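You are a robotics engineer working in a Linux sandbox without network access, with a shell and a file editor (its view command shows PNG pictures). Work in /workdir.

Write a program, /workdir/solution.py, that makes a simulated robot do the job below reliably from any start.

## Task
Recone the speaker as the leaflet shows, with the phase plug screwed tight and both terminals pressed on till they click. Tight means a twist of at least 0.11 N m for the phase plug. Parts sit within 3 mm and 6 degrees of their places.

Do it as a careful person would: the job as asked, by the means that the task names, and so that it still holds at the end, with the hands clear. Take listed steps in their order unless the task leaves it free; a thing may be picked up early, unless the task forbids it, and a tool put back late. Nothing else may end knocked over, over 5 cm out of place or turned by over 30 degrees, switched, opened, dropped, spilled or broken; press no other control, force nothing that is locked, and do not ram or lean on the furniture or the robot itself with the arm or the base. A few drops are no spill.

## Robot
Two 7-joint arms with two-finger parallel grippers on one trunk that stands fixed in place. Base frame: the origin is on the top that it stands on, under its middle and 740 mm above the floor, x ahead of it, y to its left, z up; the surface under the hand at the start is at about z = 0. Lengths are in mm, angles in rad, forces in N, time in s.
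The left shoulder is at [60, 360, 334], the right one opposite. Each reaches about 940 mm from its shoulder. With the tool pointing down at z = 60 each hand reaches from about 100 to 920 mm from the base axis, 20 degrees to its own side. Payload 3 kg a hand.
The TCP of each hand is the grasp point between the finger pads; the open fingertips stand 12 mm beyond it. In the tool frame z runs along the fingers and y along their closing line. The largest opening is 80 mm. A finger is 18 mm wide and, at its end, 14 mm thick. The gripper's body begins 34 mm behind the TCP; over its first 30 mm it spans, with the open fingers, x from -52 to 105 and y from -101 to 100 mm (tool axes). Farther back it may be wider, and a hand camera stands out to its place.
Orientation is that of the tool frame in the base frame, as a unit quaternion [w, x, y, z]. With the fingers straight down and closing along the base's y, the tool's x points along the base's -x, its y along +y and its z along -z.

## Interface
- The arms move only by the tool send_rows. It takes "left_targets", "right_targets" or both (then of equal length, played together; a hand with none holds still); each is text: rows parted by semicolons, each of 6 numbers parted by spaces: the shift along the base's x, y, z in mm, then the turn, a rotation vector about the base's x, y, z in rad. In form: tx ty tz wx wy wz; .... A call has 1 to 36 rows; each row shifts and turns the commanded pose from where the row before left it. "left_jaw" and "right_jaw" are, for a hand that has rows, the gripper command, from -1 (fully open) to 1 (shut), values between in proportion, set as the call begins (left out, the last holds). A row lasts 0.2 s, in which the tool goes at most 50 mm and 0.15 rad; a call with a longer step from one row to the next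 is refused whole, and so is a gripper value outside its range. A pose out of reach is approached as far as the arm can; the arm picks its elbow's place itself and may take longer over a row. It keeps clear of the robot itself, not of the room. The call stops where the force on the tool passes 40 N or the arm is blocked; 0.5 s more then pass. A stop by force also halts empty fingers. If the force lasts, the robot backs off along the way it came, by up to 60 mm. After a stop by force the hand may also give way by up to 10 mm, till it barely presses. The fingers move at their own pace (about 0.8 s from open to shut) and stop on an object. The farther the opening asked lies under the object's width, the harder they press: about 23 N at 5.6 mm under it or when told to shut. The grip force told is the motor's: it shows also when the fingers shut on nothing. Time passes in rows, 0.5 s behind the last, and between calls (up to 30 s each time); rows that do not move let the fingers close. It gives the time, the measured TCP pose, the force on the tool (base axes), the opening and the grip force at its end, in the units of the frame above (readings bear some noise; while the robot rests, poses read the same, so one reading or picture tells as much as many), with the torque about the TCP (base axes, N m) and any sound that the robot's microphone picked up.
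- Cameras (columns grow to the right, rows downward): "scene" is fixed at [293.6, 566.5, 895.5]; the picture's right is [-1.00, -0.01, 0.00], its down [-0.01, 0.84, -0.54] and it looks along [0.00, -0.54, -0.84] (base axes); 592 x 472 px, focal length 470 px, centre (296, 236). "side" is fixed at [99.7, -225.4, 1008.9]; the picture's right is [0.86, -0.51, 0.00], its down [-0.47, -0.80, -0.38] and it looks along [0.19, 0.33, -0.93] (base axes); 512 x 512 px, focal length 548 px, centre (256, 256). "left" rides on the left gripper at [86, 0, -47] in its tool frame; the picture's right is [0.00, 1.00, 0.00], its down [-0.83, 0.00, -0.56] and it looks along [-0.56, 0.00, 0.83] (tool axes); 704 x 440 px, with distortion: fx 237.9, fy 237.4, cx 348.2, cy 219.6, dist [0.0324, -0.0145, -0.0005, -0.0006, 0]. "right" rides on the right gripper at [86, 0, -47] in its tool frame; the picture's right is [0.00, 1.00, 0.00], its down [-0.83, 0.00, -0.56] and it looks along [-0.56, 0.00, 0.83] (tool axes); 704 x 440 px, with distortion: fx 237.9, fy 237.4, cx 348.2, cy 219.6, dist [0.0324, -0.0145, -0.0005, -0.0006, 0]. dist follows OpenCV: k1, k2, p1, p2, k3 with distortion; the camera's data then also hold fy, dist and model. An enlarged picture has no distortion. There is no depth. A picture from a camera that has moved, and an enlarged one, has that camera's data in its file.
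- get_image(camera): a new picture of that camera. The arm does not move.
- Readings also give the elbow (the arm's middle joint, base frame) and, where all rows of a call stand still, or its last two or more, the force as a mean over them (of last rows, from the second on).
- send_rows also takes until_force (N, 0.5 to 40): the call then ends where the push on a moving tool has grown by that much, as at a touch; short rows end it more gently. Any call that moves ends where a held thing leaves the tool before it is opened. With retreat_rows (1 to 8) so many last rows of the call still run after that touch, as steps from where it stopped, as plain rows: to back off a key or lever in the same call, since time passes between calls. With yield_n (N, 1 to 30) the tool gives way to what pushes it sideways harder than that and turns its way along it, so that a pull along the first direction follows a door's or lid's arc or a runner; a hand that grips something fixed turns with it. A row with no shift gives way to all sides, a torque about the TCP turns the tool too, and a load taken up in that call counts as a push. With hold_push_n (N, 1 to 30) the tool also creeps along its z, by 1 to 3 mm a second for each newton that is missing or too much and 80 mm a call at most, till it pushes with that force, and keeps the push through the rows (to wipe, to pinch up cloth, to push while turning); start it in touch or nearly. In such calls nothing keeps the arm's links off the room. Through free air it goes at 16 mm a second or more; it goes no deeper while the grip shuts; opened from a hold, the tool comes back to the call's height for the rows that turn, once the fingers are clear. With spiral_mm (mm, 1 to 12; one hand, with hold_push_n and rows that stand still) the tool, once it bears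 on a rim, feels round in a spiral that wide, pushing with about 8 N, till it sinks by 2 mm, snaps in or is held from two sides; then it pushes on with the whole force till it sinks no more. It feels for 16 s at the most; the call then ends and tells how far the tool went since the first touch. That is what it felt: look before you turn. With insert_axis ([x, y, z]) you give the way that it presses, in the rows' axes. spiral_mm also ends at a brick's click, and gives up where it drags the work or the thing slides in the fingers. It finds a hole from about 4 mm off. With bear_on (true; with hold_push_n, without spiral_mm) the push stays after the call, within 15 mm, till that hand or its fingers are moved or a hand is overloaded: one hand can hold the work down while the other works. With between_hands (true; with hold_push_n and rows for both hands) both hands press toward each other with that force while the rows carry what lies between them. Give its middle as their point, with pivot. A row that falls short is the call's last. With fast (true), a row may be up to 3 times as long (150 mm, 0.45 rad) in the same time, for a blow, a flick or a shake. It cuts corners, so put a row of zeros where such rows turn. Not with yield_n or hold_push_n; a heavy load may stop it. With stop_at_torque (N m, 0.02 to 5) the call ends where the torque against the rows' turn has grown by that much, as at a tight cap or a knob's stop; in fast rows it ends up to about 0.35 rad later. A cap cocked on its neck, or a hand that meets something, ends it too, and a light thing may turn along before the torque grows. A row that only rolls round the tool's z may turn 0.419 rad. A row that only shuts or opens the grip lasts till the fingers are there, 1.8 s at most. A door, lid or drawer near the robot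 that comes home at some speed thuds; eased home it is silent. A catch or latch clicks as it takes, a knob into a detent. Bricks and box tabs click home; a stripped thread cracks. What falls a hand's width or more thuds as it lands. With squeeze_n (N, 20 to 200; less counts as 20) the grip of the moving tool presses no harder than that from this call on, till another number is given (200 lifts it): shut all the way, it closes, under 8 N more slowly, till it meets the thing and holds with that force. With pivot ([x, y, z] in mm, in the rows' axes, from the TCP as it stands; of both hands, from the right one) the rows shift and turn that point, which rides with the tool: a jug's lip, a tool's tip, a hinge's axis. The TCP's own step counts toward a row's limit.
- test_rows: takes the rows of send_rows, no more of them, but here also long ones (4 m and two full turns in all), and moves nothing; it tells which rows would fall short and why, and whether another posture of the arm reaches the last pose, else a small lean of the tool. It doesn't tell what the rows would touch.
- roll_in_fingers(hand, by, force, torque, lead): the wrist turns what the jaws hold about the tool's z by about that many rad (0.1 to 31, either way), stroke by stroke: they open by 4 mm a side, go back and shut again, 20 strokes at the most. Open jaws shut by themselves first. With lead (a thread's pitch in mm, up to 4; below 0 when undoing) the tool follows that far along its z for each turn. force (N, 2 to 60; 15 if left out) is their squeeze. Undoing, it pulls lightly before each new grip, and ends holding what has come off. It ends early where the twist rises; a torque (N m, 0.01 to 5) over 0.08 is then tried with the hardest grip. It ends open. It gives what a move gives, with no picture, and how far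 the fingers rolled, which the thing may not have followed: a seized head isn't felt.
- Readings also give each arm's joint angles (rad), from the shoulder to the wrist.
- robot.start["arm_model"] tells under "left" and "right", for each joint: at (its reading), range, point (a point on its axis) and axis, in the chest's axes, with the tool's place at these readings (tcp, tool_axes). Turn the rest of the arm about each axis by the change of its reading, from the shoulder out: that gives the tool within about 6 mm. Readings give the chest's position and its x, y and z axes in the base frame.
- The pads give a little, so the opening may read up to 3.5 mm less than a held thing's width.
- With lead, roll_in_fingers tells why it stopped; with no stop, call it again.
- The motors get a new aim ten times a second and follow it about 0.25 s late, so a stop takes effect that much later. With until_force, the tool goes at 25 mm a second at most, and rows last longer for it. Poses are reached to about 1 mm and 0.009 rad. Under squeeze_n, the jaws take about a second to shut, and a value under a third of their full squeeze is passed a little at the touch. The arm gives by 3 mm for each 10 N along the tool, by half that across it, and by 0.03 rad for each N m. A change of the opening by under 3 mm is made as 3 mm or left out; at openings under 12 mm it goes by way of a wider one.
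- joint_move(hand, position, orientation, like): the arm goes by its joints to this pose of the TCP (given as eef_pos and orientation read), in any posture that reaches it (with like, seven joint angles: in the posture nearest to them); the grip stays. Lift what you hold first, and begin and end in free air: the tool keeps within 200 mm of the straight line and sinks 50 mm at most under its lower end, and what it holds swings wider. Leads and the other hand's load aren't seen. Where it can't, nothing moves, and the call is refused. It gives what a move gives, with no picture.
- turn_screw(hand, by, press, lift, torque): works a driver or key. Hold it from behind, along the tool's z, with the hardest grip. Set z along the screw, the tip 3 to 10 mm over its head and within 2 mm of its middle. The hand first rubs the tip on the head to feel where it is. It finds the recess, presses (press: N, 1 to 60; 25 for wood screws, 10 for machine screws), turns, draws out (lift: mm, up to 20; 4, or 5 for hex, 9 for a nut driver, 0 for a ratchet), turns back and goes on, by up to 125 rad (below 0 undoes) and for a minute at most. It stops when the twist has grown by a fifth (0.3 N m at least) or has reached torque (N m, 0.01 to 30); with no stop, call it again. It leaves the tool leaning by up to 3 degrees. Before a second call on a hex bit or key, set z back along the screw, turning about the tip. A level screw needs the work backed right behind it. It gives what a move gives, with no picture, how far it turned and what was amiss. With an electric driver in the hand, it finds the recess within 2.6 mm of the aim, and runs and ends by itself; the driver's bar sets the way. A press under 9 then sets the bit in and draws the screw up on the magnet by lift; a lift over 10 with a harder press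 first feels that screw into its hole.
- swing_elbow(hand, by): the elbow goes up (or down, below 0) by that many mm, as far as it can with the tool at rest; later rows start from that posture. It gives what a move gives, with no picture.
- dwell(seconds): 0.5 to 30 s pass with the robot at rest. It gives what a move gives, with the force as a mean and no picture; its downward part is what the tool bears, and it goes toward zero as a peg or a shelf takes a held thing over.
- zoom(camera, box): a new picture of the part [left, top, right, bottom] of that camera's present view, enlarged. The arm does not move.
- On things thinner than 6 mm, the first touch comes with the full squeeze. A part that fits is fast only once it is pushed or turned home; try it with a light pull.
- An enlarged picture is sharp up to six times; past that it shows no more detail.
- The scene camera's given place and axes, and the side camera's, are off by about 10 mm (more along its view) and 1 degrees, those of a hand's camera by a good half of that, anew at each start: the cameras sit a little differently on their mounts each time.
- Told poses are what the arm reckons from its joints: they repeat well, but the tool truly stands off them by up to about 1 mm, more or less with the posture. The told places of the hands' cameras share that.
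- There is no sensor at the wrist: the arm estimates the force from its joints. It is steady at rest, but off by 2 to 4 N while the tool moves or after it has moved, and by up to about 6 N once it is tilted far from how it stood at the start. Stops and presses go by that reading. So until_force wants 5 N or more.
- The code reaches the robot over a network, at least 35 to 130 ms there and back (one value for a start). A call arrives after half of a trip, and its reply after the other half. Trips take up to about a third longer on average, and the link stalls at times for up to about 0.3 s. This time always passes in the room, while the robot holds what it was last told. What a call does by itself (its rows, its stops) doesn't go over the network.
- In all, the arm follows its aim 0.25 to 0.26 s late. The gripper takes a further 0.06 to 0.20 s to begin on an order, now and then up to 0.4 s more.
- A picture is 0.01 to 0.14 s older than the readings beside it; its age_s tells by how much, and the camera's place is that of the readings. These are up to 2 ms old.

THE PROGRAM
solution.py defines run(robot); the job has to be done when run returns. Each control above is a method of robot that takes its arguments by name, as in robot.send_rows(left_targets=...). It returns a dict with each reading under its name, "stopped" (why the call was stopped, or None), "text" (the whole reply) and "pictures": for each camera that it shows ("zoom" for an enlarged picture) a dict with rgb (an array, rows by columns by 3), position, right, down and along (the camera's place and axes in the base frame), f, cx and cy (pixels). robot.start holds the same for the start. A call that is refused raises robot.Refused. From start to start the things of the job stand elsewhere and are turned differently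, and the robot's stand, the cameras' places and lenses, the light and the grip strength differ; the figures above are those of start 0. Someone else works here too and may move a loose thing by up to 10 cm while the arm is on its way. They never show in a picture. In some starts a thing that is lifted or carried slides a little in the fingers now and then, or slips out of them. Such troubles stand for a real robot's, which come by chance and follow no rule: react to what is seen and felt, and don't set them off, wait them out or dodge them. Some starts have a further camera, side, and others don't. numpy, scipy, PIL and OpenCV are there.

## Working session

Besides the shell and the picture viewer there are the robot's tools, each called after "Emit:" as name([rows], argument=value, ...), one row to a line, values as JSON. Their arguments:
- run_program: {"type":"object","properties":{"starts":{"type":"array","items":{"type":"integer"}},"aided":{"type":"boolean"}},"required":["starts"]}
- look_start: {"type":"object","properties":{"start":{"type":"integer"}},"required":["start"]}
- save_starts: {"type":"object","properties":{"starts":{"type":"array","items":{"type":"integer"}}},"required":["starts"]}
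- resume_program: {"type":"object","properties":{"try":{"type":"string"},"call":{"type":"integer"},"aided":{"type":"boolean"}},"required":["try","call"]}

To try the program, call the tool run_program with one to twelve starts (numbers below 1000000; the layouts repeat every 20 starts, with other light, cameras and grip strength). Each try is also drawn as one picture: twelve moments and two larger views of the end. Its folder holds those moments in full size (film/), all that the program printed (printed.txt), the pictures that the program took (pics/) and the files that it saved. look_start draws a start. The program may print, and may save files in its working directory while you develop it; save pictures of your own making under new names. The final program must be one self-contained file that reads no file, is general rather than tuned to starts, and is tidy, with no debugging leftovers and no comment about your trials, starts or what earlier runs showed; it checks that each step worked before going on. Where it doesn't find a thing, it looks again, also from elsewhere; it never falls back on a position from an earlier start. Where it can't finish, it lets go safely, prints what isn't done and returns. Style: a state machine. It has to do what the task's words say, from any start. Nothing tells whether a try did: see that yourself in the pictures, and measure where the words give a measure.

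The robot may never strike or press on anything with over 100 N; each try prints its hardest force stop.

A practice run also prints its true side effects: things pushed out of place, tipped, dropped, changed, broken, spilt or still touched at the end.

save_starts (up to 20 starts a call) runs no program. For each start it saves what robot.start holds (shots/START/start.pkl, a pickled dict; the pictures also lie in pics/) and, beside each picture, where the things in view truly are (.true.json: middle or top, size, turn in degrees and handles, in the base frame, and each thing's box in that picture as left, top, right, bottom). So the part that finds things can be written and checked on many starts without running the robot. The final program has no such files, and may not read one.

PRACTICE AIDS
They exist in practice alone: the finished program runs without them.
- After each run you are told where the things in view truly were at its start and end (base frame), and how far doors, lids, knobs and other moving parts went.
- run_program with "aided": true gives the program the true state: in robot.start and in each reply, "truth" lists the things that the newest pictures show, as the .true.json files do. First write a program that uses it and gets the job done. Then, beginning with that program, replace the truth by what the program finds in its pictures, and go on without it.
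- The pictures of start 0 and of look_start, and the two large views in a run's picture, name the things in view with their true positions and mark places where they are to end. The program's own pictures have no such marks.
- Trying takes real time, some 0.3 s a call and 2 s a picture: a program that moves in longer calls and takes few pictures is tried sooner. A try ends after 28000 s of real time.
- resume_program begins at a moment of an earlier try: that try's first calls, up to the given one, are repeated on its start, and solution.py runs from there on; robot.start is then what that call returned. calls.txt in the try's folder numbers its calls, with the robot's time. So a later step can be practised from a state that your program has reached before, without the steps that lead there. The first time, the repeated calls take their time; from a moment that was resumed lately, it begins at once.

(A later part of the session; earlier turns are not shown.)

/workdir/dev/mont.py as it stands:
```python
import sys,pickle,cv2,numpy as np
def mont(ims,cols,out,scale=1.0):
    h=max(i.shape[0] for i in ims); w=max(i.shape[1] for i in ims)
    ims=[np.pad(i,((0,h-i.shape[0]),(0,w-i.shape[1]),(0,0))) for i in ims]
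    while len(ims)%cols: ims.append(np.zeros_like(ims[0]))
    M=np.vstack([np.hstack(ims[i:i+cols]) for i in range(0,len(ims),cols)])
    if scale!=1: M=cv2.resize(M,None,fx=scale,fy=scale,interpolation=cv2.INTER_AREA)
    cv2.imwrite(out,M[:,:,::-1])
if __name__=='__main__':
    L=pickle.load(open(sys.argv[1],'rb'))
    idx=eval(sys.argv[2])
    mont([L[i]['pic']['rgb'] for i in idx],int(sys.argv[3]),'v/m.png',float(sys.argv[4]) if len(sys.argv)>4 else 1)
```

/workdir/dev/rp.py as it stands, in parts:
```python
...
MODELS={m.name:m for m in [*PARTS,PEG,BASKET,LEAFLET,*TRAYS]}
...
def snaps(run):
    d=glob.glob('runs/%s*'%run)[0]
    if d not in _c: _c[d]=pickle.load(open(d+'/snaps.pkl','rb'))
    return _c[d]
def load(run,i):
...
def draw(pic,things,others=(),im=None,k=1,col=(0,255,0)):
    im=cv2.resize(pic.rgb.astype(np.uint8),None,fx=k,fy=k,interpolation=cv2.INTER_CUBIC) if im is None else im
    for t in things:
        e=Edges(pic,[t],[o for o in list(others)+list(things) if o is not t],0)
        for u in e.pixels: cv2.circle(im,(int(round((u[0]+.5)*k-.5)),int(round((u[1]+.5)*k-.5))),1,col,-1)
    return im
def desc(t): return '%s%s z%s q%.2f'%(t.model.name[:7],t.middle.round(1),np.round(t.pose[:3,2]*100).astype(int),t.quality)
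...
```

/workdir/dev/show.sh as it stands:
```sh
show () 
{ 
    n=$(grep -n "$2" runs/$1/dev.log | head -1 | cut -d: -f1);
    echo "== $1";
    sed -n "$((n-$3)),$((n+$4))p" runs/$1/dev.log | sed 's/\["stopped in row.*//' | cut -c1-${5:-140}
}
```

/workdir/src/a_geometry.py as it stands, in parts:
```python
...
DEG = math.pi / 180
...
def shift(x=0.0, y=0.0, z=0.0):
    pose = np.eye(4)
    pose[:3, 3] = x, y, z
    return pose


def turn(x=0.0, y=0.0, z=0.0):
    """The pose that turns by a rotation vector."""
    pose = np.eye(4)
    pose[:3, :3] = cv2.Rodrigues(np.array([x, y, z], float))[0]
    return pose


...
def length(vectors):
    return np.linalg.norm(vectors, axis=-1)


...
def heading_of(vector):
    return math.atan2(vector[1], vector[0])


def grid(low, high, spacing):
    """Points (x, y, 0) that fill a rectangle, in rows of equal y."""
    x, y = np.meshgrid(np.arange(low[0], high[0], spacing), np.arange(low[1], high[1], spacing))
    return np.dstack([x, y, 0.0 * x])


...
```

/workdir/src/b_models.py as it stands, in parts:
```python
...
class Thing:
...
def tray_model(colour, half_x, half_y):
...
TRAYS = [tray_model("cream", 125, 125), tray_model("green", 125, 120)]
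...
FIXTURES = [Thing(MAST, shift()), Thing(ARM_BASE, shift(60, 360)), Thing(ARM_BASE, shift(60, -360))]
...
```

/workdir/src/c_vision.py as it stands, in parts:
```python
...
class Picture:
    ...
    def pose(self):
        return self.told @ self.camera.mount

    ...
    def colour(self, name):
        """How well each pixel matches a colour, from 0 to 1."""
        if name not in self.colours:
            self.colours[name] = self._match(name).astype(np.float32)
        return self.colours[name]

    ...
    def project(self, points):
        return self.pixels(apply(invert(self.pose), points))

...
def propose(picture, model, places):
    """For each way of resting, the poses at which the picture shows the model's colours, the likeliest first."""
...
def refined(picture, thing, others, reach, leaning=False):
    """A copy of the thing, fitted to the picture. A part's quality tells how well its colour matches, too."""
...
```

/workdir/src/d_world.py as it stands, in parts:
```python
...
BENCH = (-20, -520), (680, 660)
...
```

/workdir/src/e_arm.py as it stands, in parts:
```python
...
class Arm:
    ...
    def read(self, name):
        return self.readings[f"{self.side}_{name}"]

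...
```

```bash
cd /workdir; grep -n "" runs/028_start300/dev.log | sed -n 18,100p | cut -c1-170
```

```text
18:    basket[357.1  65.5  42.7] z[  0   0 100] q0.53 err[ 0.8  0.5 -0.3] tilt0
19:    leaflet[517.1  81.6 131.9] z[  0   0 100] q0.53 err[ 4.2  6.7 -2. ] tilt0
20:    cream t[ 352.3 -202.1    6.5] z[  0   0 100] q0.61 
21:    cloth[424. 546.  35.] z[  0   0 100] q0.00 
22:    spider[ 422.8 -150.5   10.6] z[  0   0 100] q0.65 err[-0.2  0.5 -0.4] tilt0
23:    red ter[ 102.8 -102.1    9.9] z[  0   0 100] q0.76 err[ 0.8 -0.1  1.9] tilt90
24:    phase p[227.2 298.   12.9] z[ 11 -99   0] q0.76 err[-0.8  3.  -5.1] tilt90
25:    voice c[246.4 217.1  25. ] z[  0   0 100] q0.54 err[-3.6 -0.9 -5. ] tilt0
26:    black t[ 276.8 -109.7   12.9] z[ 81 -58   0] q0.42 err[-0.2  1.3 -0.1] tilt90
27:    gasket[ 386.3 -261.3   11. ] z[  0   0 100] q0.46 err[-0.7  1.6 -0. ] tilt0
28:    cone[355.1 321.9  14.8] z[  0   0 100] q0.45 err[ 1.1  0.9 -5.2] tilt0
29:    gasket[ 333.3 -252.2   11. ] z[  0   0 100] q0.50 err[ 0.2  1.7 -0. ] tilt0
30:    gasket[ 280.2 -242.8   11. ] z[  0   0 100] q0.51 err[ 0.1  1.1 -0. ] tilt0
31:    gasket[ 439.4 -270.5   11. ] z[  0   0 100] q0.45 err[-0.6  2.4 -0. ] tilt0
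32:INSPECT t=74 cpu=19 voice coil 
33:    pic 14 r (242.4 199.8 135.1 h80 t2)
34:    pic 15 r (242.4 199.8 135.1 h80 t2)
35:  pin True voice c[250.6 220.6  25.1] z[  0   0 100] q0.42 err[ 0.6  2.6 -4.9] tilt0
36:APPROACH t=98 cpu=21 voice coil 
37:PICK t=104 cpu=22 voice coil S right w32 o56
38:    pic 16 r (251.4 219.5 91.8 h75 t-0)
39:  sees True voice c[250.6 222.   25.2] z[  0   0 100] q0.46 err[ 0.6  4.  -4.8] tilt0
40:    pic 17 r (249.8 222.8 51.7 h75 t-0)
41:  sees False voice c[250.6 222.   25.2] z[  0   0 100] q0.46 err[ 0.6  4.  -4.8] tilt0
42:RELEASE t=106 cpu=22 voice coil 
43:INSPECT t=109 cpu=22 voice coil 
44:    pic 18 r (247.7 205.1 134.4 h80 t2)
45:    pic 19 r (247.7 205.1 134.4 h80 t2)
46:  pin True voice c[250.4 220.4  25. ] z[  0   0 100] q0.44 err[ 0.4  2.4 -5. ] tilt0
47:APPROACH t=114 cpu=23 voice coil 
48:PICK t=122 cpu=24 voice coil S right w32 o56
49:    pic 20 r (252.3 220.0 91.3 h-0 t0)
50:  sees False voice c[250.4 220.4  25. ] z[  0   0 100] q0.44 err[ 0.4  2.4 -5. ] tilt0
51:INSPECT t=122 cpu=24 voice coil 
52:    pic 21 r (247.8 203.2 135.6 h80 t3)
53:    pic 22 r (247.8 203.2 135.6 h80 t3)
54:  pin True voice c[250.5 220.4  25. ] z[  0   0 100] q0.45 err[ 0.5  2.4 -5. ] tilt0
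55:APPROACH t=128 cpu=25 voice coil 
56:PICK t=136 cpu=26 voice coil S right w32 o56
57:    pic 23 r (253.4 219.3 91.5 h165 t0)
58:  sees False voice c[250.5 220.4  25. ] z[  0   0 100] q0.45 err[ 0.5  2.4 -5. ] tilt0
59:INSPECT t=136 cpu=26 voice coil 
60:    pic 24 r (248.2 203.1 135.1 h80 t2)
61:    pic 25 r (248.2 203.1 135.1 h80 t2)
62:  pin True voice c[250.6 220.3  25.1] z[  0   0 100] q0.42 err[ 0.6  2.3 -4.9] tilt0
63:APPROACH t=144 cpu=28 voice coil 
64:PICK t=152 cpu=28 voice coil S right w32 o56
65:    pic 26 r (252.5 219.5 91.1 h-30 t0)
66:  sees True voice c[253.1 215.1  25.1] z[  0   0 100] q0.45 err[ 3.1 -2.9 -4.9] tilt0
67:    pic 27 r (253.6 214.7 51.8 h-30 t0)
68:  sees False voice c[253.1 215.1  25.1] z[  0   0 100] q0.45 err[ 3.1 -2.9 -4.9] tilt0
69:    pic 28 r (253.4 215.0 100.5 h-30 t-0)
70:  hold True op 32.8 [ 3.3 -0.2 18.2] lean 0.4 voice c[250.5 216.5  82.3] z[  0   0 100] q0.82 err[ 1.5 -0.5 -0.7] tilt0
71:CARRY t=160 cpu=29 voice coil 
72:SET_DOWN t=160 cpu=29 voice coil 
73:    pic 29 r (257.8 212.3 72.4 h-30 t-0)
74:  hold True op 32.8 [ 3.4 -0.4 17.8] lean 0.4 voice c[254.7 213.7  54.6] z[  1   0 100] q0.83 err[ 0.7 -0.3 -0.4] tilt0
75:    ! send_rows (258.0 212.9 48.1 h-30 t-0) F [0.2, 0.8, 2.5] op 32.8 stopped in row 10 (right hand): touch ["stopped in row 10 (right hand): the force on the tool cha
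76:RELEASE t=165 cpu=29 voice coil 
77:INSPECT t=169 cpu=29 voice coil 
78:    pic 30 r (253.2 196.0 139.6 h80 t2)
79:    pic 31 r (253.2 196.0 139.6 h80 t2)
80:  pin True voice c[255.1 216.5  25. ] z[  0   0 100] q0.46 err[ 0.2  2.5 -5. ] tilt0
81:APPROACH t=175 cpu=31 voice coil 
82:PICK t=182 cpu=31 voice coil S right w32 o56
83:    pic 32 r (257.4 215.7 90.8 h105 t0)
84:  sees True voice c[254.7 218.1  25. ] z[  0   0 100] q0.45 err[-0.3  4.1 -5. ] tilt0
85:    pic 33 r (254.4 218.0 51.6 h105 t0)
86:  sees False voice c[254.7 218.1  25. ] z[  0   0 100] q0.45 err[-0.3  4.1 -5. ] tilt0
87:RELEASE t=184 cpu=32 voice coil 
88:INSPECT t=187 cpu=32 voice coil 
89:    pic 34 r (253.3 199.9 133.9 h80 t3)
90:    pic 35 r (253.3 199.9 133.9 h80 t3)
91:  pin True voice c[255.4 216.3  25. ] z[  0   0 100] q0.46 err[ 0.4  2.3 -5. ] tilt0
92:APPROACH t=192 cpu=33 voice coil 
93:PICK t=200 cpu=34 voice coil S right w32 o56
94:    pic 36 r (257.2 215.2 90.4 h135 t0)
95:  sees True voice c[252.5 217.3  25. ] z[  0   0 100] q0.47 err[-2.5  3.3 -5. ] tilt0
96:    pic 37 r (251.9 217.3 51.7 h135 t-0)
97:  sees False voice c[252.5 217.3  25. ] z[  0   0 100] q0.47 err[-2.5  3.3 -5. ] tilt0
98:    pic 38 r (253.0 216.9 100.3 h135 t0)
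99:  hold True op 31.9 [ 4.1  0.3 17.7] lean 0.9 voice c[255.8 213.8  82.6] z[ -1  -1 100] q0.81 err[-0.2 -0.2 -0.4] tilt1
100:CARRY t=208 cpu=34 voice coil 
```

```bash
cd /workdir; cat > dev/t300.py <<'E'
exec(open('dev/rp.py').read().split("if __name__")[0])
run=sys.argv[1]; ims=[]
for i in eval(sys.argv[2]):
    pic,w,part,s=load(run,i)
    w.things=[t for t in w.things if t.model is not TRAYS[1]]
    places=grid(*BENCH,8)
    P=list(itertools.islice(propose(pic,TRAYS[1],places)[0],6))
    R=[refined(pic,Thing(TRAYS[1],p),w.things,12) for p in P]
    print(i,s['side'],s['cast'].ravel(),[desc(t)+' y%.0f'%(heading_of(t.pose[:3,0])/DEG) for t in R])
    ims+= [draw(pic,R[:1]), cv2.cvtColor((pic.colour('green')*255).astype(np.uint8),cv2.COLOR_GRAY2RGB)]
mont(ims,2,'v/m.png',0.7)
E
python3 dev/t300.py 028_start300 "[0,7,14]"
```

```text
0 right [0.05 0.11] ['green t[336.  300.1  -3.6] z[  0   0 100] q0.42 y1', 'green t[333.8 280.6  10.5] z[  0   0 100] q0.39 y-89', 'green t[335.2 329.7  -2.5] z[  0   0 100] q0.30 y1', 'green t[332.6 326.6  11.1] z[  0   0 100] q0.32 y-89', 'green t[333.6 286.7  10.8] z[  0   0 100] q0.36 y91', 'green t[332.8 321.2  10.8] z[  0   0 100] q0.31 y91']
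7 left [0.02 0.07] ['green t[338.7 307.1   2.8] z[  0   0 100] q0.45 y1', 'green t[330.4 311.5 -11.9] z[  0   0 100] q0.41 y-89', 'green t[332.2 311.8  -4.1] z[  0   0 100] q0.39 y91', 'green t[367.8 307.7   2. ] z[  0   0 100] q0.27 y1', 'green t[306.  306.6   2.5] z[  0   0 100] q0.27 y1', 'green t[398.1 308.4   1.8] z[  0   0 100] q0.25 y1']
14 right [0.05 0.11] ['green t[332.5 302.3   6.5] z[  0   0 100] q0.55 y2', 'green t[327.3 307.1   6.5] z[  0   0 100] q0.48 y-88', 'green t[356.7 305.3   6.5] z[  0   0 100] q0.20 y-90', 'green t[362.7 300.7   6.5] z[  0   0 100] q0.24 y0', 'green t[330.9 307.2   6.5] z[  0   0 100] q0.46 y92', 'green t[329.2 305.1   6.5] z[  0   0 100] q0.39 y90']
```

View /workdir/v/m.png

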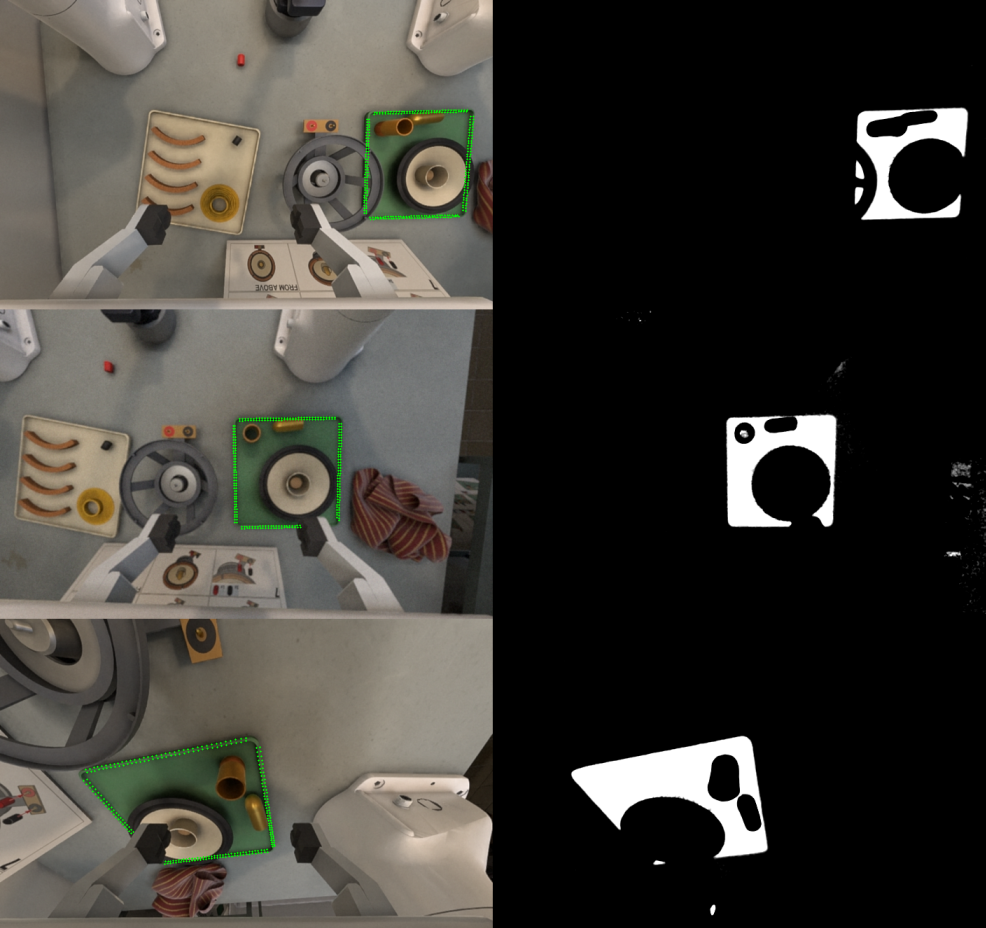

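```bash
cd /workdir; . dev/show.sh; show 028_start219 "held thing left" 22 12 210; python3 - <<'E'
exec(open('/workdir/dev/rp.py').read().split("if __name__")[0])
for r in ('028_start212','028_start302'):
    print([np.round(s['joints'][:3],2).tolist() for s in snaps(r) if s['side']=='left'][:14])
E
```

```text
== 028_start219
    pic 78 r (356.5 -34.9 144.1 h104 t-1)
  speaker True [356.8 -33.4  -0.1] yaw -0.09 q0.69
INSPECT t=525 cpu=57 black terminal 
    pic 79 l (142.4 -159.3 133.8 h-140 t-6)
    pic 80 l (142.4 -159.3 133.8 h-140 t-6)
  pin True black t[ 108.3 -189.4    7.9] z[73 68  0] q0.82 err[ 0.3  0.6 -0.1] tilt90
APPROACH t=542 cpu=58 black terminal 
PICK t=548 cpu=59 black terminal T left w15 o30
    pic 81 l (111.2 -185.0 61.6 h-137 t-30)
  sees True black t[ 107.9 -190.     7.8] z[74 68  0] q0.83 err[-0.1 -0.  -0.2] tilt90
    pic 82 l (113.4 -184.8 21.7 h-138 t-30)
  sees True black t[ 111.1 -186.8    7.9] z[71 70  0] q0.74 err[ 3.1  3.2 -0.1] tilt90
    pic 83 l (116.2 -181.8 69.7 h-136 t-30)
  hold True op 14.8 [-1.8  0.  10.8] lean 90.0 black t[ 111.2 -186.6   61.3] z[72 70  0] q0.87 err[3.2 3.4 0.2] tilt90
SET_DOWN t=556 cpu=59 black terminal 
    test fails l (346.6 -245.9 130.0 h-120 t48) (346.6 -245.9 54.7 h-120 t48) 32 left hand would fall short: row 19 (row 19: the arm would meet the robot's body; short by 10.0 mm and 0.0 rad; another posture of
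    test fails l (346.6 -245.9 170.0 h-120 t48) (346.6 -245.9 54.7 h-120 t48) 31 left hand would fall short: row 17, 18, 19 (row 17: the arm would meet the other arm; short by 11.0 mm and 0.122 rad; another pos
    test fails l (346.6 -245.9 210.0 h-120 t48) (346.6 -245.9 54.7 h-120 t48) 31 left hand would fall short: row 17, 18, 19, 20, 21 (row 17: the arm would meet the other arm; short by 8.0 mm and 0.07 rad; anoth
    test fails l (346.6 -245.9 260.0 h-120 t48) (346.6 -245.9 54.7 h-120 t48) 30 left hand would fall short: row 17, 18, 19, 20 (row 17: the arm would meet the other arm; short by 173.0 mm and 0.0 rad; another 
    no travel l (346.6 -245.9 54.7 h-120 t48)
    pic 84 l (116.2 -181.8 69.7 h-136 t-30)
  hold True op 14.8 [-1.6 -0.  10.9] lean 90.0 black t[ 111.3 -186.5   61. ] z[72 70  0] q0.89 err[3.3 3.5 0. ] tilt90
    ! send_rows (139.3 -227.8 134.2 h-117 t-29) F [-1.9, 2.4, 2.6] op 0.0 stopped in row 7 (left hand): the held thing left the tool; the commanded pose is now the measured one ['heard: thud', 'stopped in row 7
    no travel l (356.8 -240.0 54.7 h0 t48)
  hold False op 0.0 [-1.6 -0.  10.9] lean 90.8 black t[ 133.7 -232.7  126.1] z[45 89 -1] q0.89 err[ 51.7  31.3 118.1] tilt90
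RELEASE t=561 cpu=61 black terminal 
INSPECT t=564 cpu=61 red terminal 
    pic 85 l (267.9 -193.9 123.8 h-120 t2)
    pic 86 l (267.9 -193.9 123.8 h-120 t2)
  pin True red ter[ 259.6 -206.6   12.9] z[-60 -80   0] q0.89 err[-0.4  0.4 -0.2] tilt90
APPROACH t=568 cpu=62 red terminal 
PICK t=573 cpu=62 red terminal X left w15 o30
    pic 87 l (258.8 -207.4 66.5 h-127 t20)
  sees True red ter[ 259.5 -207.2   12.8] z[-61 -79   0] q0.78 err[-0.5 -0.2 -0.2] tilt90
    pic 88 l (259.2 -207.1 26.9 h-127 t20)
[[0.77, -0.33, -0.35], [0.89, -0.01, -0.19], [0.76, -0.4, -0.25], [0.96, 0.08, 0.02], [0.88, -0.12, 0.0], [1.02, -0.26, -0.27], [1.1, 0.03, -0.17], [1.03, 0.43, -0.08], [1.03, 0.43, -0.08], [0.65, -0.22, -0.5], [0.65, -0.22, -0.5], [1.03, -0.08, -0.25], [0.8, 0.04, -0.55], [0.62, 0.22, -0.25]]
[[0.77, -0.33, -0.35], [0.89, -0.02, -0.19], [0.75, -0.42, -0.24], [0.95, 0.08, 0.02], [0.87, -0.12, 0.01], [1.07, -0.27, -0.32], [1.15, 0.03, -0.22], [1.03, 0.42, -0.12], [1.03, 0.42, -0.12], [0.98, 0.77, 0.06], [0.99, 0.84, 0.04], [0.98, 0.75, 0.06], [0.67, 0.18, -0.01], [0.66, 0.2, -0.0]]
```

```bash
cd /workdir; cat > dev/pp.py <<'E'
exec(open('dev/rp.py').read().split("if __name__")[0])
# draws the current part as believed after the picture (pose stored with the next snap, moved with the tool if held)
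run=sys.argv[1]; ims=[]
for i in eval(sys.argv[2]):
    pic,w,part,s=load(run,i)
    ims.append(pic.rgb.astype(np.uint8)); 
    cv2.putText(ims[-1],'%d %s'%(i,s['state']),(5,25),0,0.9,(255,255,0),2)
    ims.append(draw(pic,[part]))
mont(ims,int(sys.argv[3]),'v/m.png',float(sys.argv[4]))
E
python3 dev/pp.py 028_start219 "[81,82,83,84]" 4 0.55
```

```text
(no output)
```

View /workdir/v/m.png

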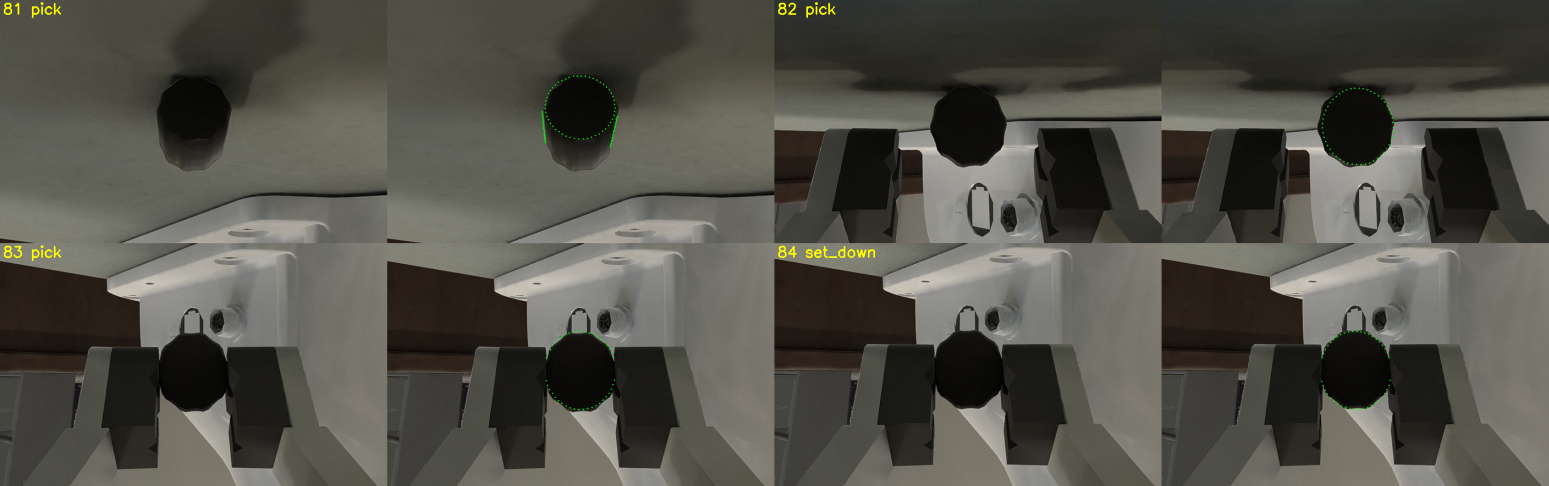

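```bash
cd /workdir; sed -n '/calibrated left/,/PICK/p' runs/028_start213/dev.log | cut -c1-190 | head -50;  . dev/show.sh; show 028_start212 "left 46" 16 12 200
```

```text
  calibrated left True [-0.3  2.1  6.7 -0.3 11.2  5.7] basket[357.7 -34.6  42.8] z[  0   0 100] q0.67 err[ 0.4  0.4 -0.3] tilt0
    basket[357.7 -34.6  42.8] z[  0   0 100] q0.67 err[ 0.4  0.4 -0.3] tilt0
    leaflet[516.2  17.9 131.9] z[  0   0 100] q0.57 err[ 4.2  4.  -2. ] tilt0
    cream t[ 344.9 -291.3    6.5] z[  0   0 100] q0.66 
    green t[338.9 198.    6.5] z[  0   0 100] q0.45 
    cloth[416. 442.  35.] z[  0   0 100] q0.00 
    spider[ 294.7 -218.6   10.6] z[  0   0 100] q0.75 err[ 0.7 -0.6 -0.4] tilt0
    black t[ 174.7 -278.4    7.9] z[97 26  0] q0.66 err[ 0.7 -0.4 -0.1] tilt90
    cone[357.7 216.   19.5] z[  0   0 100] q0.72 err[ 0.7  0.  -0.5] tilt0
    phase p[259.7 219.6  18. ] z[ -6 100   0] q0.73 err[ 0.7 -0.4 -0. ] tilt90
    gasket[ 389.4 -344.5   11. ] z[  0   0 100] q0.53 err[ 0.2 -0.5 -0. ] tilt0
    gasket[ 281.4 -344.7   11. ] z[  0   0 100] q0.52 err[ 0.2 -0.7 -0. ] tilt0
    gasket[ 335.4 -344.7   11. ] z[  0   0 100] q0.51 err[ 0.2 -0.7 -0. ] tilt0
    red ter[ 213.4 -202.6    9.9] z[  0   0 100] q0.42 err[2.4 4.4 1.9] tilt90
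    voice c[269.2 213.8  21.7] z[ -5 100   0] q0.51 err[19.2 96.8 -8.3] tilt0
    gasket[ 436.8 -247.8   11. ] z[  0   0 100] q0.72 err[ 1.   0.3 -0. ] tilt0
INSPECT t=67 cpu=19 voice coil 
SEARCH t=67 cpu=21 voice coil 
    test fails l (343.5 -223.1 212.2 h-60 t29) (343.5 -223.1 212.2 h-60 t29) 16 left hand would fall short: row 16, 17 (row 16: the arm would meet the other arm; short by 5.0 mm and 0.017 ra
    test fails l (343.5 -223.1 212.2 h-60 t29) (343.5 -223.1 212.2 h-60 t29) 16 left hand would fall short: row 16, 17 (row 16: the arm would meet the other arm; short by 9.0 mm and 0.035 ra
    test fails l (343.5 -223.1 212.2 h-60 t29) (343.5 -223.1 212.2 h-60 t29) 16 left hand would fall short: row 16, 17 (row 16: the arm would meet the other arm; short by 5.0 mm and 0.017 ra
    test fails l (343.5 -223.1 212.2 h-60 t29) (343.5 -223.1 212.2 h-60 t29) 16 left hand would fall short: row 16, 17 (row 16: the arm would meet the other arm; short by 9.0 mm and 0.035 ra
    test fails l (343.5 -223.1 260.0 h-60 t29) (343.5 -223.1 212.2 h-60 t29) 17 left hand would fall short: row 13, 14, 15, 16, 17, 18, 19 (row 13: the arm would meet the other arm; short by
    test fails l (343.5 -223.1 260.0 h-60 t29) (343.5 -223.1 212.2 h-60 t29) 17 left hand would fall short: row 9, 10, 11, 12, 13, 14, 15, 16, 17, 18, 19 (row 9: the arm would meet the other
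    no travel l (343.5 -223.1 212.2 h-60 t29)
    pic 14 l (334.7 -227.2 212.3 h-80 t29)
    pic 15 l (175.9 -146.1 213.0 h-80 t29)
INSPECT t=90 cpu=26 voice coil 
    pic 16 r (239.8 102.8 140.2 h60 t2)
    pic 17 r (239.8 102.8 140.2 h60 t2)
  pin True voice c[250.2 115.6  30.1] z[  0   0 100] q0.90 err[ 0.2 -1.4  0.1] tilt0
APPROACH t=104 cpu=28 voice coil 
PICK t=111 cpu=29 voice coil S right w32 o56
== 028_start212
    pic 87 r (292.6 267.3 107.1 h75 t0)
  hold True op 25.0 [-1.  -0.  18.4] lean 0.6 phase p[292.8 268.2  88.6] z[  1   0 100] q0.79 err[-0.2 -0.8 -0.4] tilt1
CARRY t=475 cpu=62 phase plug 
ALIGN t=480 cpu=62 phase plug 
    pic 88 r (354.8 62.8 150.2 h56 t-0)
  hold True op 25.0 [-0.3 -0.7 18.7] lean 0.1 phase p[355.7  62.6 131.5] z[  0   0 100] q0.78 err[-0.3 -0.4  0.5] tilt0
  speaker True [357.4  65.7  -0.5] yaw -0.05 q0.55
    pic 89 r (356.6 66.1 142.9 h55 t-0)
  hold True op 25.0 [-0.7 -0.2 18.8] lean 0.1 phase p[357.3  66.5 124.1] z[  0   0 100] q0.85 err[ 0.3 -0.5  0.1] tilt0
  speaker True [357.6  66.   -0.8] yaw -0.04 q0.56
  aligned [-0.4 -0.5  0.3  0.5 -2.4 -1.8]
INSERT t=485 cpu=64 phase plug 
    ! send_rows (357.4 66.5 111.9 h55 t-1) F [-0.6, -0.4, 3.1] op 25.0 stopped in row 15 (right hand): touch 
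    ! send_rows (357.6 66.7 111.9 h55 t-1) F [-1.3, 0.3, 2.9] op 25.0 stopped in row 3 (right hand): touch 
    ! send_rows (358.1 67.4 111.9 h55 t-1) F [-1.2, 0.3, 3.3] op 25.0 stopped in row 4 (right hand): touch 
    ! send_rows (358.3 68.1 111.8 h55 t-1) F [-0.4, -0.7, 2.6] op 25.0 stopped in row 4 (right hand): touch 
  left 46.4 F [-1.1, -1.3, 0.6] off [1.2 3. ] False
ALIGN t=498 cpu=64 phase plug 
    pic 90 r (358.0 68.5 150.0 h55 t-1)
  hold True op 25.0 [-0.9 -0.9 18.5] lean 0.3 phase p[359.5  68.8 131.5] z[  0   0 100] q0.79 err[ 0.5 -0.2 -0.5] tilt0
  speaker True [357.7  65.8  -0.5] yaw -0.08 q0.57
    pic 91 r (356.7 65.1 143.0 h55 t-0)
  hold True op 25.0 [-0.3 -0.6 18.9] lean 0.1 phase p[357.5  65.  124.1] z[  0   0 100] q0.81 err[ 0.5 -1.   0.1] tilt0
  speaker True [357.6  65.9  -0.5] yaw -0.07 q0.58
  aligned [-0.3 -0.4  0.5  5.7  2.1 -3.7]
INSERT t=503 cpu=66 phase plug 
    ! send_rows (357.4 66.6 112.0 h55 t0) F [-0.5, -1.8, 0.0] op 25.0 stopped in row 15 (right hand): touch 
    ! send_rows (357.4 66.5 111.9 h55 t-0) F [-0.6, -2.3, 0.4] op 25.0 stopped in row 3 (right hand): touch 
    ! send_rows (357.6 66.3 111.8 h55 t-0) F [-0.2, -1.9, -0.8] op 25.0 stopped in row 4 (right hand): touch 
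```

```bash
cd /workdir; for f in runs/02[4-8]*/dev.log; do awk -v f=$f '/^INSERT/{p=$4" "$5} /^  left/{ if ($2>3) print f, p, $0}' $f; done | cut -c1-150; cat runs/02[4-8]*/dev.log | grep -c "^INSERT"; . dev/show.sh; show 028_start212 "left -0.0" 8 0 200 | tail -12
```

```text
runs/025_start201/dev.log spider    left 7.1 F [-0.9, -2.8, 5.3] off [0.6 0.2] False
runs/025_start204/dev.log black terminal   left 25.4 F [-0.6, 0.9, -1.0] off [ 0.4 -0.2] False
runs/026_start201/dev.log gasket    left 17.9 F [-0.6, -0.8, -0.6] off [1.5 1.7] False
runs/026_start201/dev.log gasket    left 17.2 F [-0.5, 0.1, -0.1] off [1.1 1.9] False
runs/026_start201/dev.log gasket    left 17.4 F [-0.3, 0.3, 0.4] off [2.5 1.9] False
runs/026_start205/dev.log voice coil   left 64.5 F [0.0, 0.6, -0.6] off [-0.6  0.7] False
runs/026_start210/dev.log phase plug   left 46.9 F [-0.2, 0.1, -1.2] off [2.  2.4] False
runs/026_start210/dev.log phase plug   left 4.6 F [-0.5, -1.2, -0.3] off [ 1. -1.] True
runs/026_start214/dev.log black terminal   left 25.9 F [0.0, 1.8, -2.6] off [-0.3 -0.1] False
runs/026_start216/dev.log black terminal   left 26.1 F [0.8, 1.8, -0.9] off [1.2 1. ] False
runs/026_start216/dev.log black terminal   left 26.0 F [1.3, 2.1, 0.3] off [1.1 0.6] False
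runs/026_start216/dev.log black terminal   left 26.0 F [0.9, 2.5, 1.1] off [-1.3 -0.5] False
runs/028_start212/dev.log phase plug   left 46.4 F [-1.1, -1.3, 0.6] off [1.2 3. ] False
248
== 028_start212
  hold True op 25.0 [-0.3 -0.6 18.9] lean 0.1 phase p[357.5  65.  124.1] z[  0   0 100] q0.81 err[ 0.5 -1.   0.1] tilt0
  speaker True [357.6  65.9  -0.5] yaw -0.07 q0.58
  aligned [-0.3 -0.4  0.5  5.7  2.1 -3.7]
INSERT t=503 cpu=66 phase plug 
    ! send_rows (357.4 66.6 112.0 h55 t0) F [-0.5, -1.8, 0.0] op 25.0 stopped in row 15 (right hand): touch 
    ! send_rows (357.4 66.5 111.9 h55 t-0) F [-0.6, -2.3, 0.4] op 25.0 stopped in row 3 (right hand): touch 
    ! send_rows (357.6 66.3 111.8 h55 t-0) F [-0.2, -1.9, -0.8] op 25.0 stopped in row 4 (right hand): touch 
    ! send_rows (356.9 64.9 103.9 h55 t-0) F [-0.2, -7.0, 0.8] op 25.0 stopped in row 5 (right hand): touch 
  left -0.0 F [-0.2, -7.0, 0.8] off [ 0.1 -1.1] False
```

```bash
cd /workdir; grep -h -B7 "held thing left" runs/02[4-8]*/dev.log | grep -v "test fails" | cut -c1-150; python3 - <<'E'
import glob,re
import numpy as np
for f in sorted(glob.glob('/workdir/runs/02[4-8]*/dev.log')):
    prev=None;state=''
    for l in open(f):
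        if l[0].isupper():
            state=l.strip()
            if l.startswith('PICK'): prev=None; t0=state
        m=re.match(r'  hold True op (\S+) \[(.*?)\] lean (\S+)',l)
        if m:
            v=np.array(m.group(2).split(),float)
            if prev is not None and np.linalg.norm((v-prev)[[0,2]])>2.5: print(f[14:26],t0[:45],'|',state[:14],(v-prev).round(1),m.group(3))
            prev=v
E
```

```text
    pic 89 l (322.8 276.4 67.2 h59 t36)
  sees True phase p[318.8 272.2  18. ] z[50 86  0] q0.81 err[-0.2  0.2 -0. ] tilt90
    pic 90 l (320.6 274.2 26.9 h60 t36)
  sees True phase p[318.8 271.9  18. ] z[50 86  0] q0.82 err[-0.2 -0.1 -0. ] tilt90
    pic 91 l (320.1 275.2 74.0 h60 t36)
  hold True op 24.7 [0.9 0.3 5.5] lean 90.1 phase p[317.9 271.9  70.1] z[50 87  0] q0.80 err[-0.1 -0.1  0.1] tilt91
SET_DOWN t=520 cpu=61 phase plug 
    ! send_rows (320.3 275.3 169.6 h60 t36) F [-1.4, 0.2, 1.4] op 0.0 stopped in row 3 (left hand): the held thing left the tool; the commanded pose i
--
    no travel l (346.6 -245.9 54.7 h-120 t48)
    pic 84 l (116.2 -181.8 69.7 h-136 t-30)
  hold True op 14.8 [-1.6 -0.  10.9] lean 90.0 black t[ 111.3 -186.5   61. ] z[72 70  0] q0.89 err[3.3 3.5 0. ] tilt90
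    ! send_rows (139.3 -227.8 134.2 h-117 t-29) F [-1.9, 2.4, 2.6] op 0.0 stopped in row 7 (left hand): the held thing left the tool; the commanded po
024_start15/ PICK t=321 cpu=36 gasket S left w10 o27 | ALIGN t=338 cp [-4.5 -0.5  0.1] 0.5
024_start15/ PICK t=368 cpu=39 gasket S left w10 o27 | ALIGN t=391 cp [-4.7  0.7 -0.1] 0.7
024_start2/d PICK t=103 cpu=19 voice coil S right w32 o56 | ALIGN t=116 cp [ 0.4 -0.1  2.8] 0.5
024_start2/d PICK t=236 cpu=31 gasket S left w10 o27 | ALIGN t=249 cp [-3.1 -0.2  0. ] 0.5
024_start2/d PICK t=284 cpu=36 gasket S left w10 o27 | ALIGN t=299 cp [4.5 0.  0.4] 0.2
024_start2/d PICK t=368 cpu=43 gasket S left w10 o27 | ALIGN t=387 cp [-2.9 -1.1  0. ] 0.2
024_start2/d PICK t=585 cpu=53 black terminal X left w20 o | SET_DOWN t=593 [ 2.6  0.  -1.5] 90.0
025_start205 PICK t=309 cpu=39 gasket S left w10 o27 | ALIGN t=325 cp [4.2 0.1 0. ] 0.7
025_start211 PICK t=110 cpu=19 voice coil S right w32 o56 | ALIGN t=124 cp [-0.4  0.   3.8] 0.6
025_start211 PICK t=432 cpu=49 gasket S left w10 o27 | ALIGN t=448 cp [ 4.9 -0.7 -1. ] 0.9
025_start211 PICK t=788 cpu=75 black terminal S right w15  | ALIGN t=805 cp [ 3.9 -0.3  0.1] 0.4
025_start9/d PICK t=308 cpu=39 gasket S left w10 o27 | ALIGN t=324 cp [4.4 0.2 0. ] 0.2
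025_start9/d PICK t=347 cpu=43 gasket S right w10 o19 | ALIGN t=364 cp [2.7 0.6 0.2] 1.1
026_start201 PICK t=102 cpu=20 voice coil S right w32 o56 | ALIGN t=115 cp [ 0.2 -0.6  2.8] 0.5
026_start201 PICK t=400 cpu=50 gasket S right w10 o27 | ALIGN t=419 cp [-2.8 -0.2 -0.1] 0.5
026_start205 PICK t=270 cpu=37 gasket S left w10 o27 | ALIGN t=284 cp [ 3.4 -0.4  2.2] 0.4
026_start205 PICK t=308 cpu=41 gasket S left w10 o27 | ALIGN t=323 cp [-6.   0.  -0.1] 1.0
026_start212 PICK t=236 cpu=34 gasket S left w10 o27 | ALIGN t=250 cp [ 4.6 -0.2  0.2] 0.3
026_start212 PICK t=275 cpu=38 gasket S left w10 o27 | ALIGN t=291 cp [ 5.7 -0.6 -0.1] 0.1
026_start216 PICK t=798 cpu=75 red terminal X left w20 o35 | SET_DOWN t=806 [-4.3 -0.2  2.6] 90.1
026_start218 PICK t=722 cpu=69 red terminal T right w15 o3 | SET_DOWN t=729 [ 2.9 -0.1 -2.3] 84.2
026_start218 PICK t=959 cpu=89 red terminal T right w15 o3 | SET_DOWN t=966 [ 2.6 -0.2  0.1] 3.7
028_start212 PICK t=354 cpu=50 gasket S right w10 o27 | ALIGN t=373 cp [-2.5  0.8  0.2] 0.6
028_start302 PICK t=349 cpu=49 gasket S right w10 o27 | ALIGN t=367 cp [-6.7  0.6  4.7] 4.9
028_start306 PICK t=348 cpu=50 gasket S right w10 o19 | ALIGN t=367 cp [ 2.7 -0.5  0.1] 0.3
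```

```bash
cd /workdir; cat > dev/t_tray.py <<'E'
exec(open('dev/rp.py').read().split("if __name__")[0])
import glob,os,sys
from multiprocessing import Pool
def job(run):
    out=[]; S=snaps(run)
    last=[s for s in S if s['state']!='survey'][0] if any(s['state']!='survey' for s in S) else None
    if last is None: return out
    mounts={}
    for s in S:
        if s['state']!='survey': mounts.setdefault(s['side'],s['mount'])
    for i,s in enumerate(S):
        if s['state']!='survey' or s['focal']>500 and s['tool'][2,3]<265 or abs(s['tool'][2,3]-270)>3 or s['side'] not in mounts: continue
        pic,w,part,_=load(run,i); pic.camera.mount=mounts[s['side']]; pic.camera.calibrated=True
        others=[Thing(MODELS[n],p) for n,p,*_ in last['things'] if n in('basket','leaflet')]+FIXTURES
        for m in TRAYS:
            T=[u for x in S for u in x['truth'] or [] if m.name.split()[0] in u['name'] and 'centre' in u][0]
            P=list(itertools.islice(propose(pic,m,grid(*BENCH,8))[0],6))
            R=sorted([refined(pic,Thing(m,p),others,12) for p in P],key=lambda t:-t.quality)
            if R: out.append((m.name[:5],run[4:],s['side'][0],round(R[0].quality,2),round(length((R[0].middle-T['centre'])[:2]),1),round((heading_of(R[0].pose[:3,0])/DEG-T['yaw'])%180-90)))
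            else: out.append((m.name[:5],run[4:],s['side'][0],0,0,0))
    return out
if __name__=='__main__':
    runs=[os.path.basename(d) for d in sorted(glob.glob(sys.argv[1])) if os.path.exists(d+'/snaps.pkl')]
    R=sum(Pool(2).map(job,runs),[])
    for r in sorted(R):
        if r[3]<.43 or r[4]>4 or abs(r[5])>2: print(*r)
    for n in('cream','green'): print(n,np.percentile([r[3] for r in R if r[0]==n],[0,10,50,90]))
E
python3 dev/t_tray.py 'runs/02[568]*'
```

```text
cream start201 r 0.65 1.4 -90
cream start201 r 0.66 1.8 -90
cream start203 l 0.56 1.3 -90
cream start203 r 0.57 2.3 90
cream start204 l 0.59 1.8 90
cream start205 l 0.56 8.2 0
cream start205 l 0.61 2.8 90
cream start205 r 0.71 0.0 90
cream start205 r 0.78 0.5 90
cream start207 r 0.67 0.8 -90
cream start208 r 0.72 0.9 -90
cream start210 l 0.62 3.9 -90
cream start210 r 0.74 1.3 -90
cream start211 l 0.49 5.3 -90
cream start211 r 0.59 0.9 90
cream start212 l 0.51 2.6 90
cream start212 r 0.63 1.6 90
cream start213 l 0.36 98.0 0
cream start214 l 0.56 3.1 90
cream start216 l 0.64 2.0 -89
cream start216 r 0.55 1.4 -90
cream start217 l 0.52 4.7 0
cream start218 l 0.58 4.5 0
cream start218 r 0.62 2.2 89
cream start219 l 0.51 3.1 -90
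cream start219 r 0.66 0.7 -90
cream start302 l 0.59 0.8 90
cream start302 r 0.67 0.4 90
cream start306 l 0.45 2.1 -90
cream start306 r 0.66 0.7 -90
cream start9 l 0.58 1.5 89
cream start9 r 0.61 1.1 89
green start201 l 0.48 4.2 0
green start201 l 0.48 4.8 0
green start203 r 0.43 8.9 0
green start204 l 0.46 5.0 0
green start205 r 0.48 4.7 0
green start205 r 0.53 4.4 0
green start207 l 0.51 4.5 0
green start207 r 0.54 4.4 0
green start208 r 0.4 5.8 -89
green start210 r 0.56 7.8 -90
green start211 l 0.41 3.1 1
green start211 r 0.34 4.2 0
green start212 l 0.52 4.4 0
green start213 r 0.51 1.2 90
green start214 l 0.46 4.3 0
green start214 r 0.3 4.5 -90
green start216 r 0.39 3.6 1
green start217 l 0.51 4.5 90
green start217 r 0.51 7.1 90
green start218 r 0.35 9.0 0
green start219 r 0.52 3.3 -90
green start300 r 0.37 3.3 0
green start9 r 0.46 4.5 0
cream [0.36 0.51 0.61 0.7 ]
green [0.3  0.39 0.48 0.56]
```

```bash
cd /workdir; cat > dev/t_tray2.py <<'E'
exec(open('dev/rp.py').read().split("if __name__")[0])
ims=[]
for run,i in (('028_start300',14),('028_start212',71),('028_start213',16)):
    pic,w,part,s=load(run,i)
    T=[u for x in snaps(run) for u in x['truth'] or [] if 'green' in u['name'] and 'centre' in u][0]; print(T)
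    t=Thing(TRAYS[1],shift(*T['centre'][:2])@turn(z=(T['yaw']+90)*DEG))
    oth=[x for x in w.things if x.model is not TRAYS[1]]
    for hx,hy in ((125,120),(125,125),(123,118),(127,122),(125,122),(125,118)):
        r=refined(pic,Thing(tray_model('green',hx,hy),t.pose),oth,3); print(hx,hy,desc(r))
    if len(ims)<2:
        im=draw(pic,[t],oth,k=2,col=(255,0,255)); u=pic.project(t.middle)*2; 
        x0=int(np.clip(u[0]-380,0,im.shape[1]-760)); y0=int(np.clip(u[1]-330,0,im.shape[0]-660)); ims.append(im[y0:y0+660,x0:x0+760].copy())
mont(ims,2,'v/m.png',1)
E
python3 dev/t_tray2.py
```

```text
{'name': 'green parts tray', 'centre': [333.0, 302.0, 9.0], 'size': [240.0, 250.0, 17.0], 'yaw': -88.0, 'tilt': 0, 'foot_top_z': [0.0, 17.0]}
125 120 green t[332.5 302.3   6.5] z[  0   0 100] q0.54
125 125 green t[332.5 303.5   6.5] z[  0   0 100] q0.42
123 118 green t[334.1 300.3   6.5] z[  0   0 100] q0.52
127 122 green t[334.3 304.3   6.5] z[  0   0 100] q0.44
125 122 green t[332.5 304.3   6.5] z[  0   0 100] q0.48
125 118 green t[332.6 300.3   6.5] z[  0   0 100] q0.51
{'name': 'green parts tray', 'centre': [345.0, 310.0, 9.0], 'size': [240.0, 250.0, 17.0], 'yaw': -90.0, 'tilt': 0, 'foot_top_z': [0.0, 17.0]}
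125 120 green t[345.  308.4   6.5] z[  0   0 100] q0.37
125 125 green t[346.5 307.5   6.5] z[  0   0 100] q0.37
123 118 green t[343.1 308.2   6.5] z[  0   0 100] q0.42
127 122 green t[346.5 310.5   6.5] z[  0   0 100] q0.43
125 122 green t[346.5 309.2   6.5] z[  0   0 100] q0.38
125 118 green t[346.5 308.    6.5] z[  0   0 100] q0.42
{'name': 'green parts tray', 'centre': [335.0, 198.0, 9.0], 'size': [240.0, 250.0, 17.0], 'yaw': -90.0, 'tilt': 0, 'foot_top_z': [0.0, 17.0]}
125 120 green t[334.8 197.    6.5] z[  0   0 100] q0.60
125 125 green t[334.9 198.    6.5] z[  0   0 100] q0.54
123 118 green t[336.5 195.1   6.5] z[  0   0 100] q0.64
127 122 green t[337.  199.2   6.5] z[  0   0 100] q0.58
125 122 green t[334.9 199.2   6.5] z[  0   0 100] q0.61
125 118 green t[334.9 195.1   6.5] z[  0   0 100] q0.63
```

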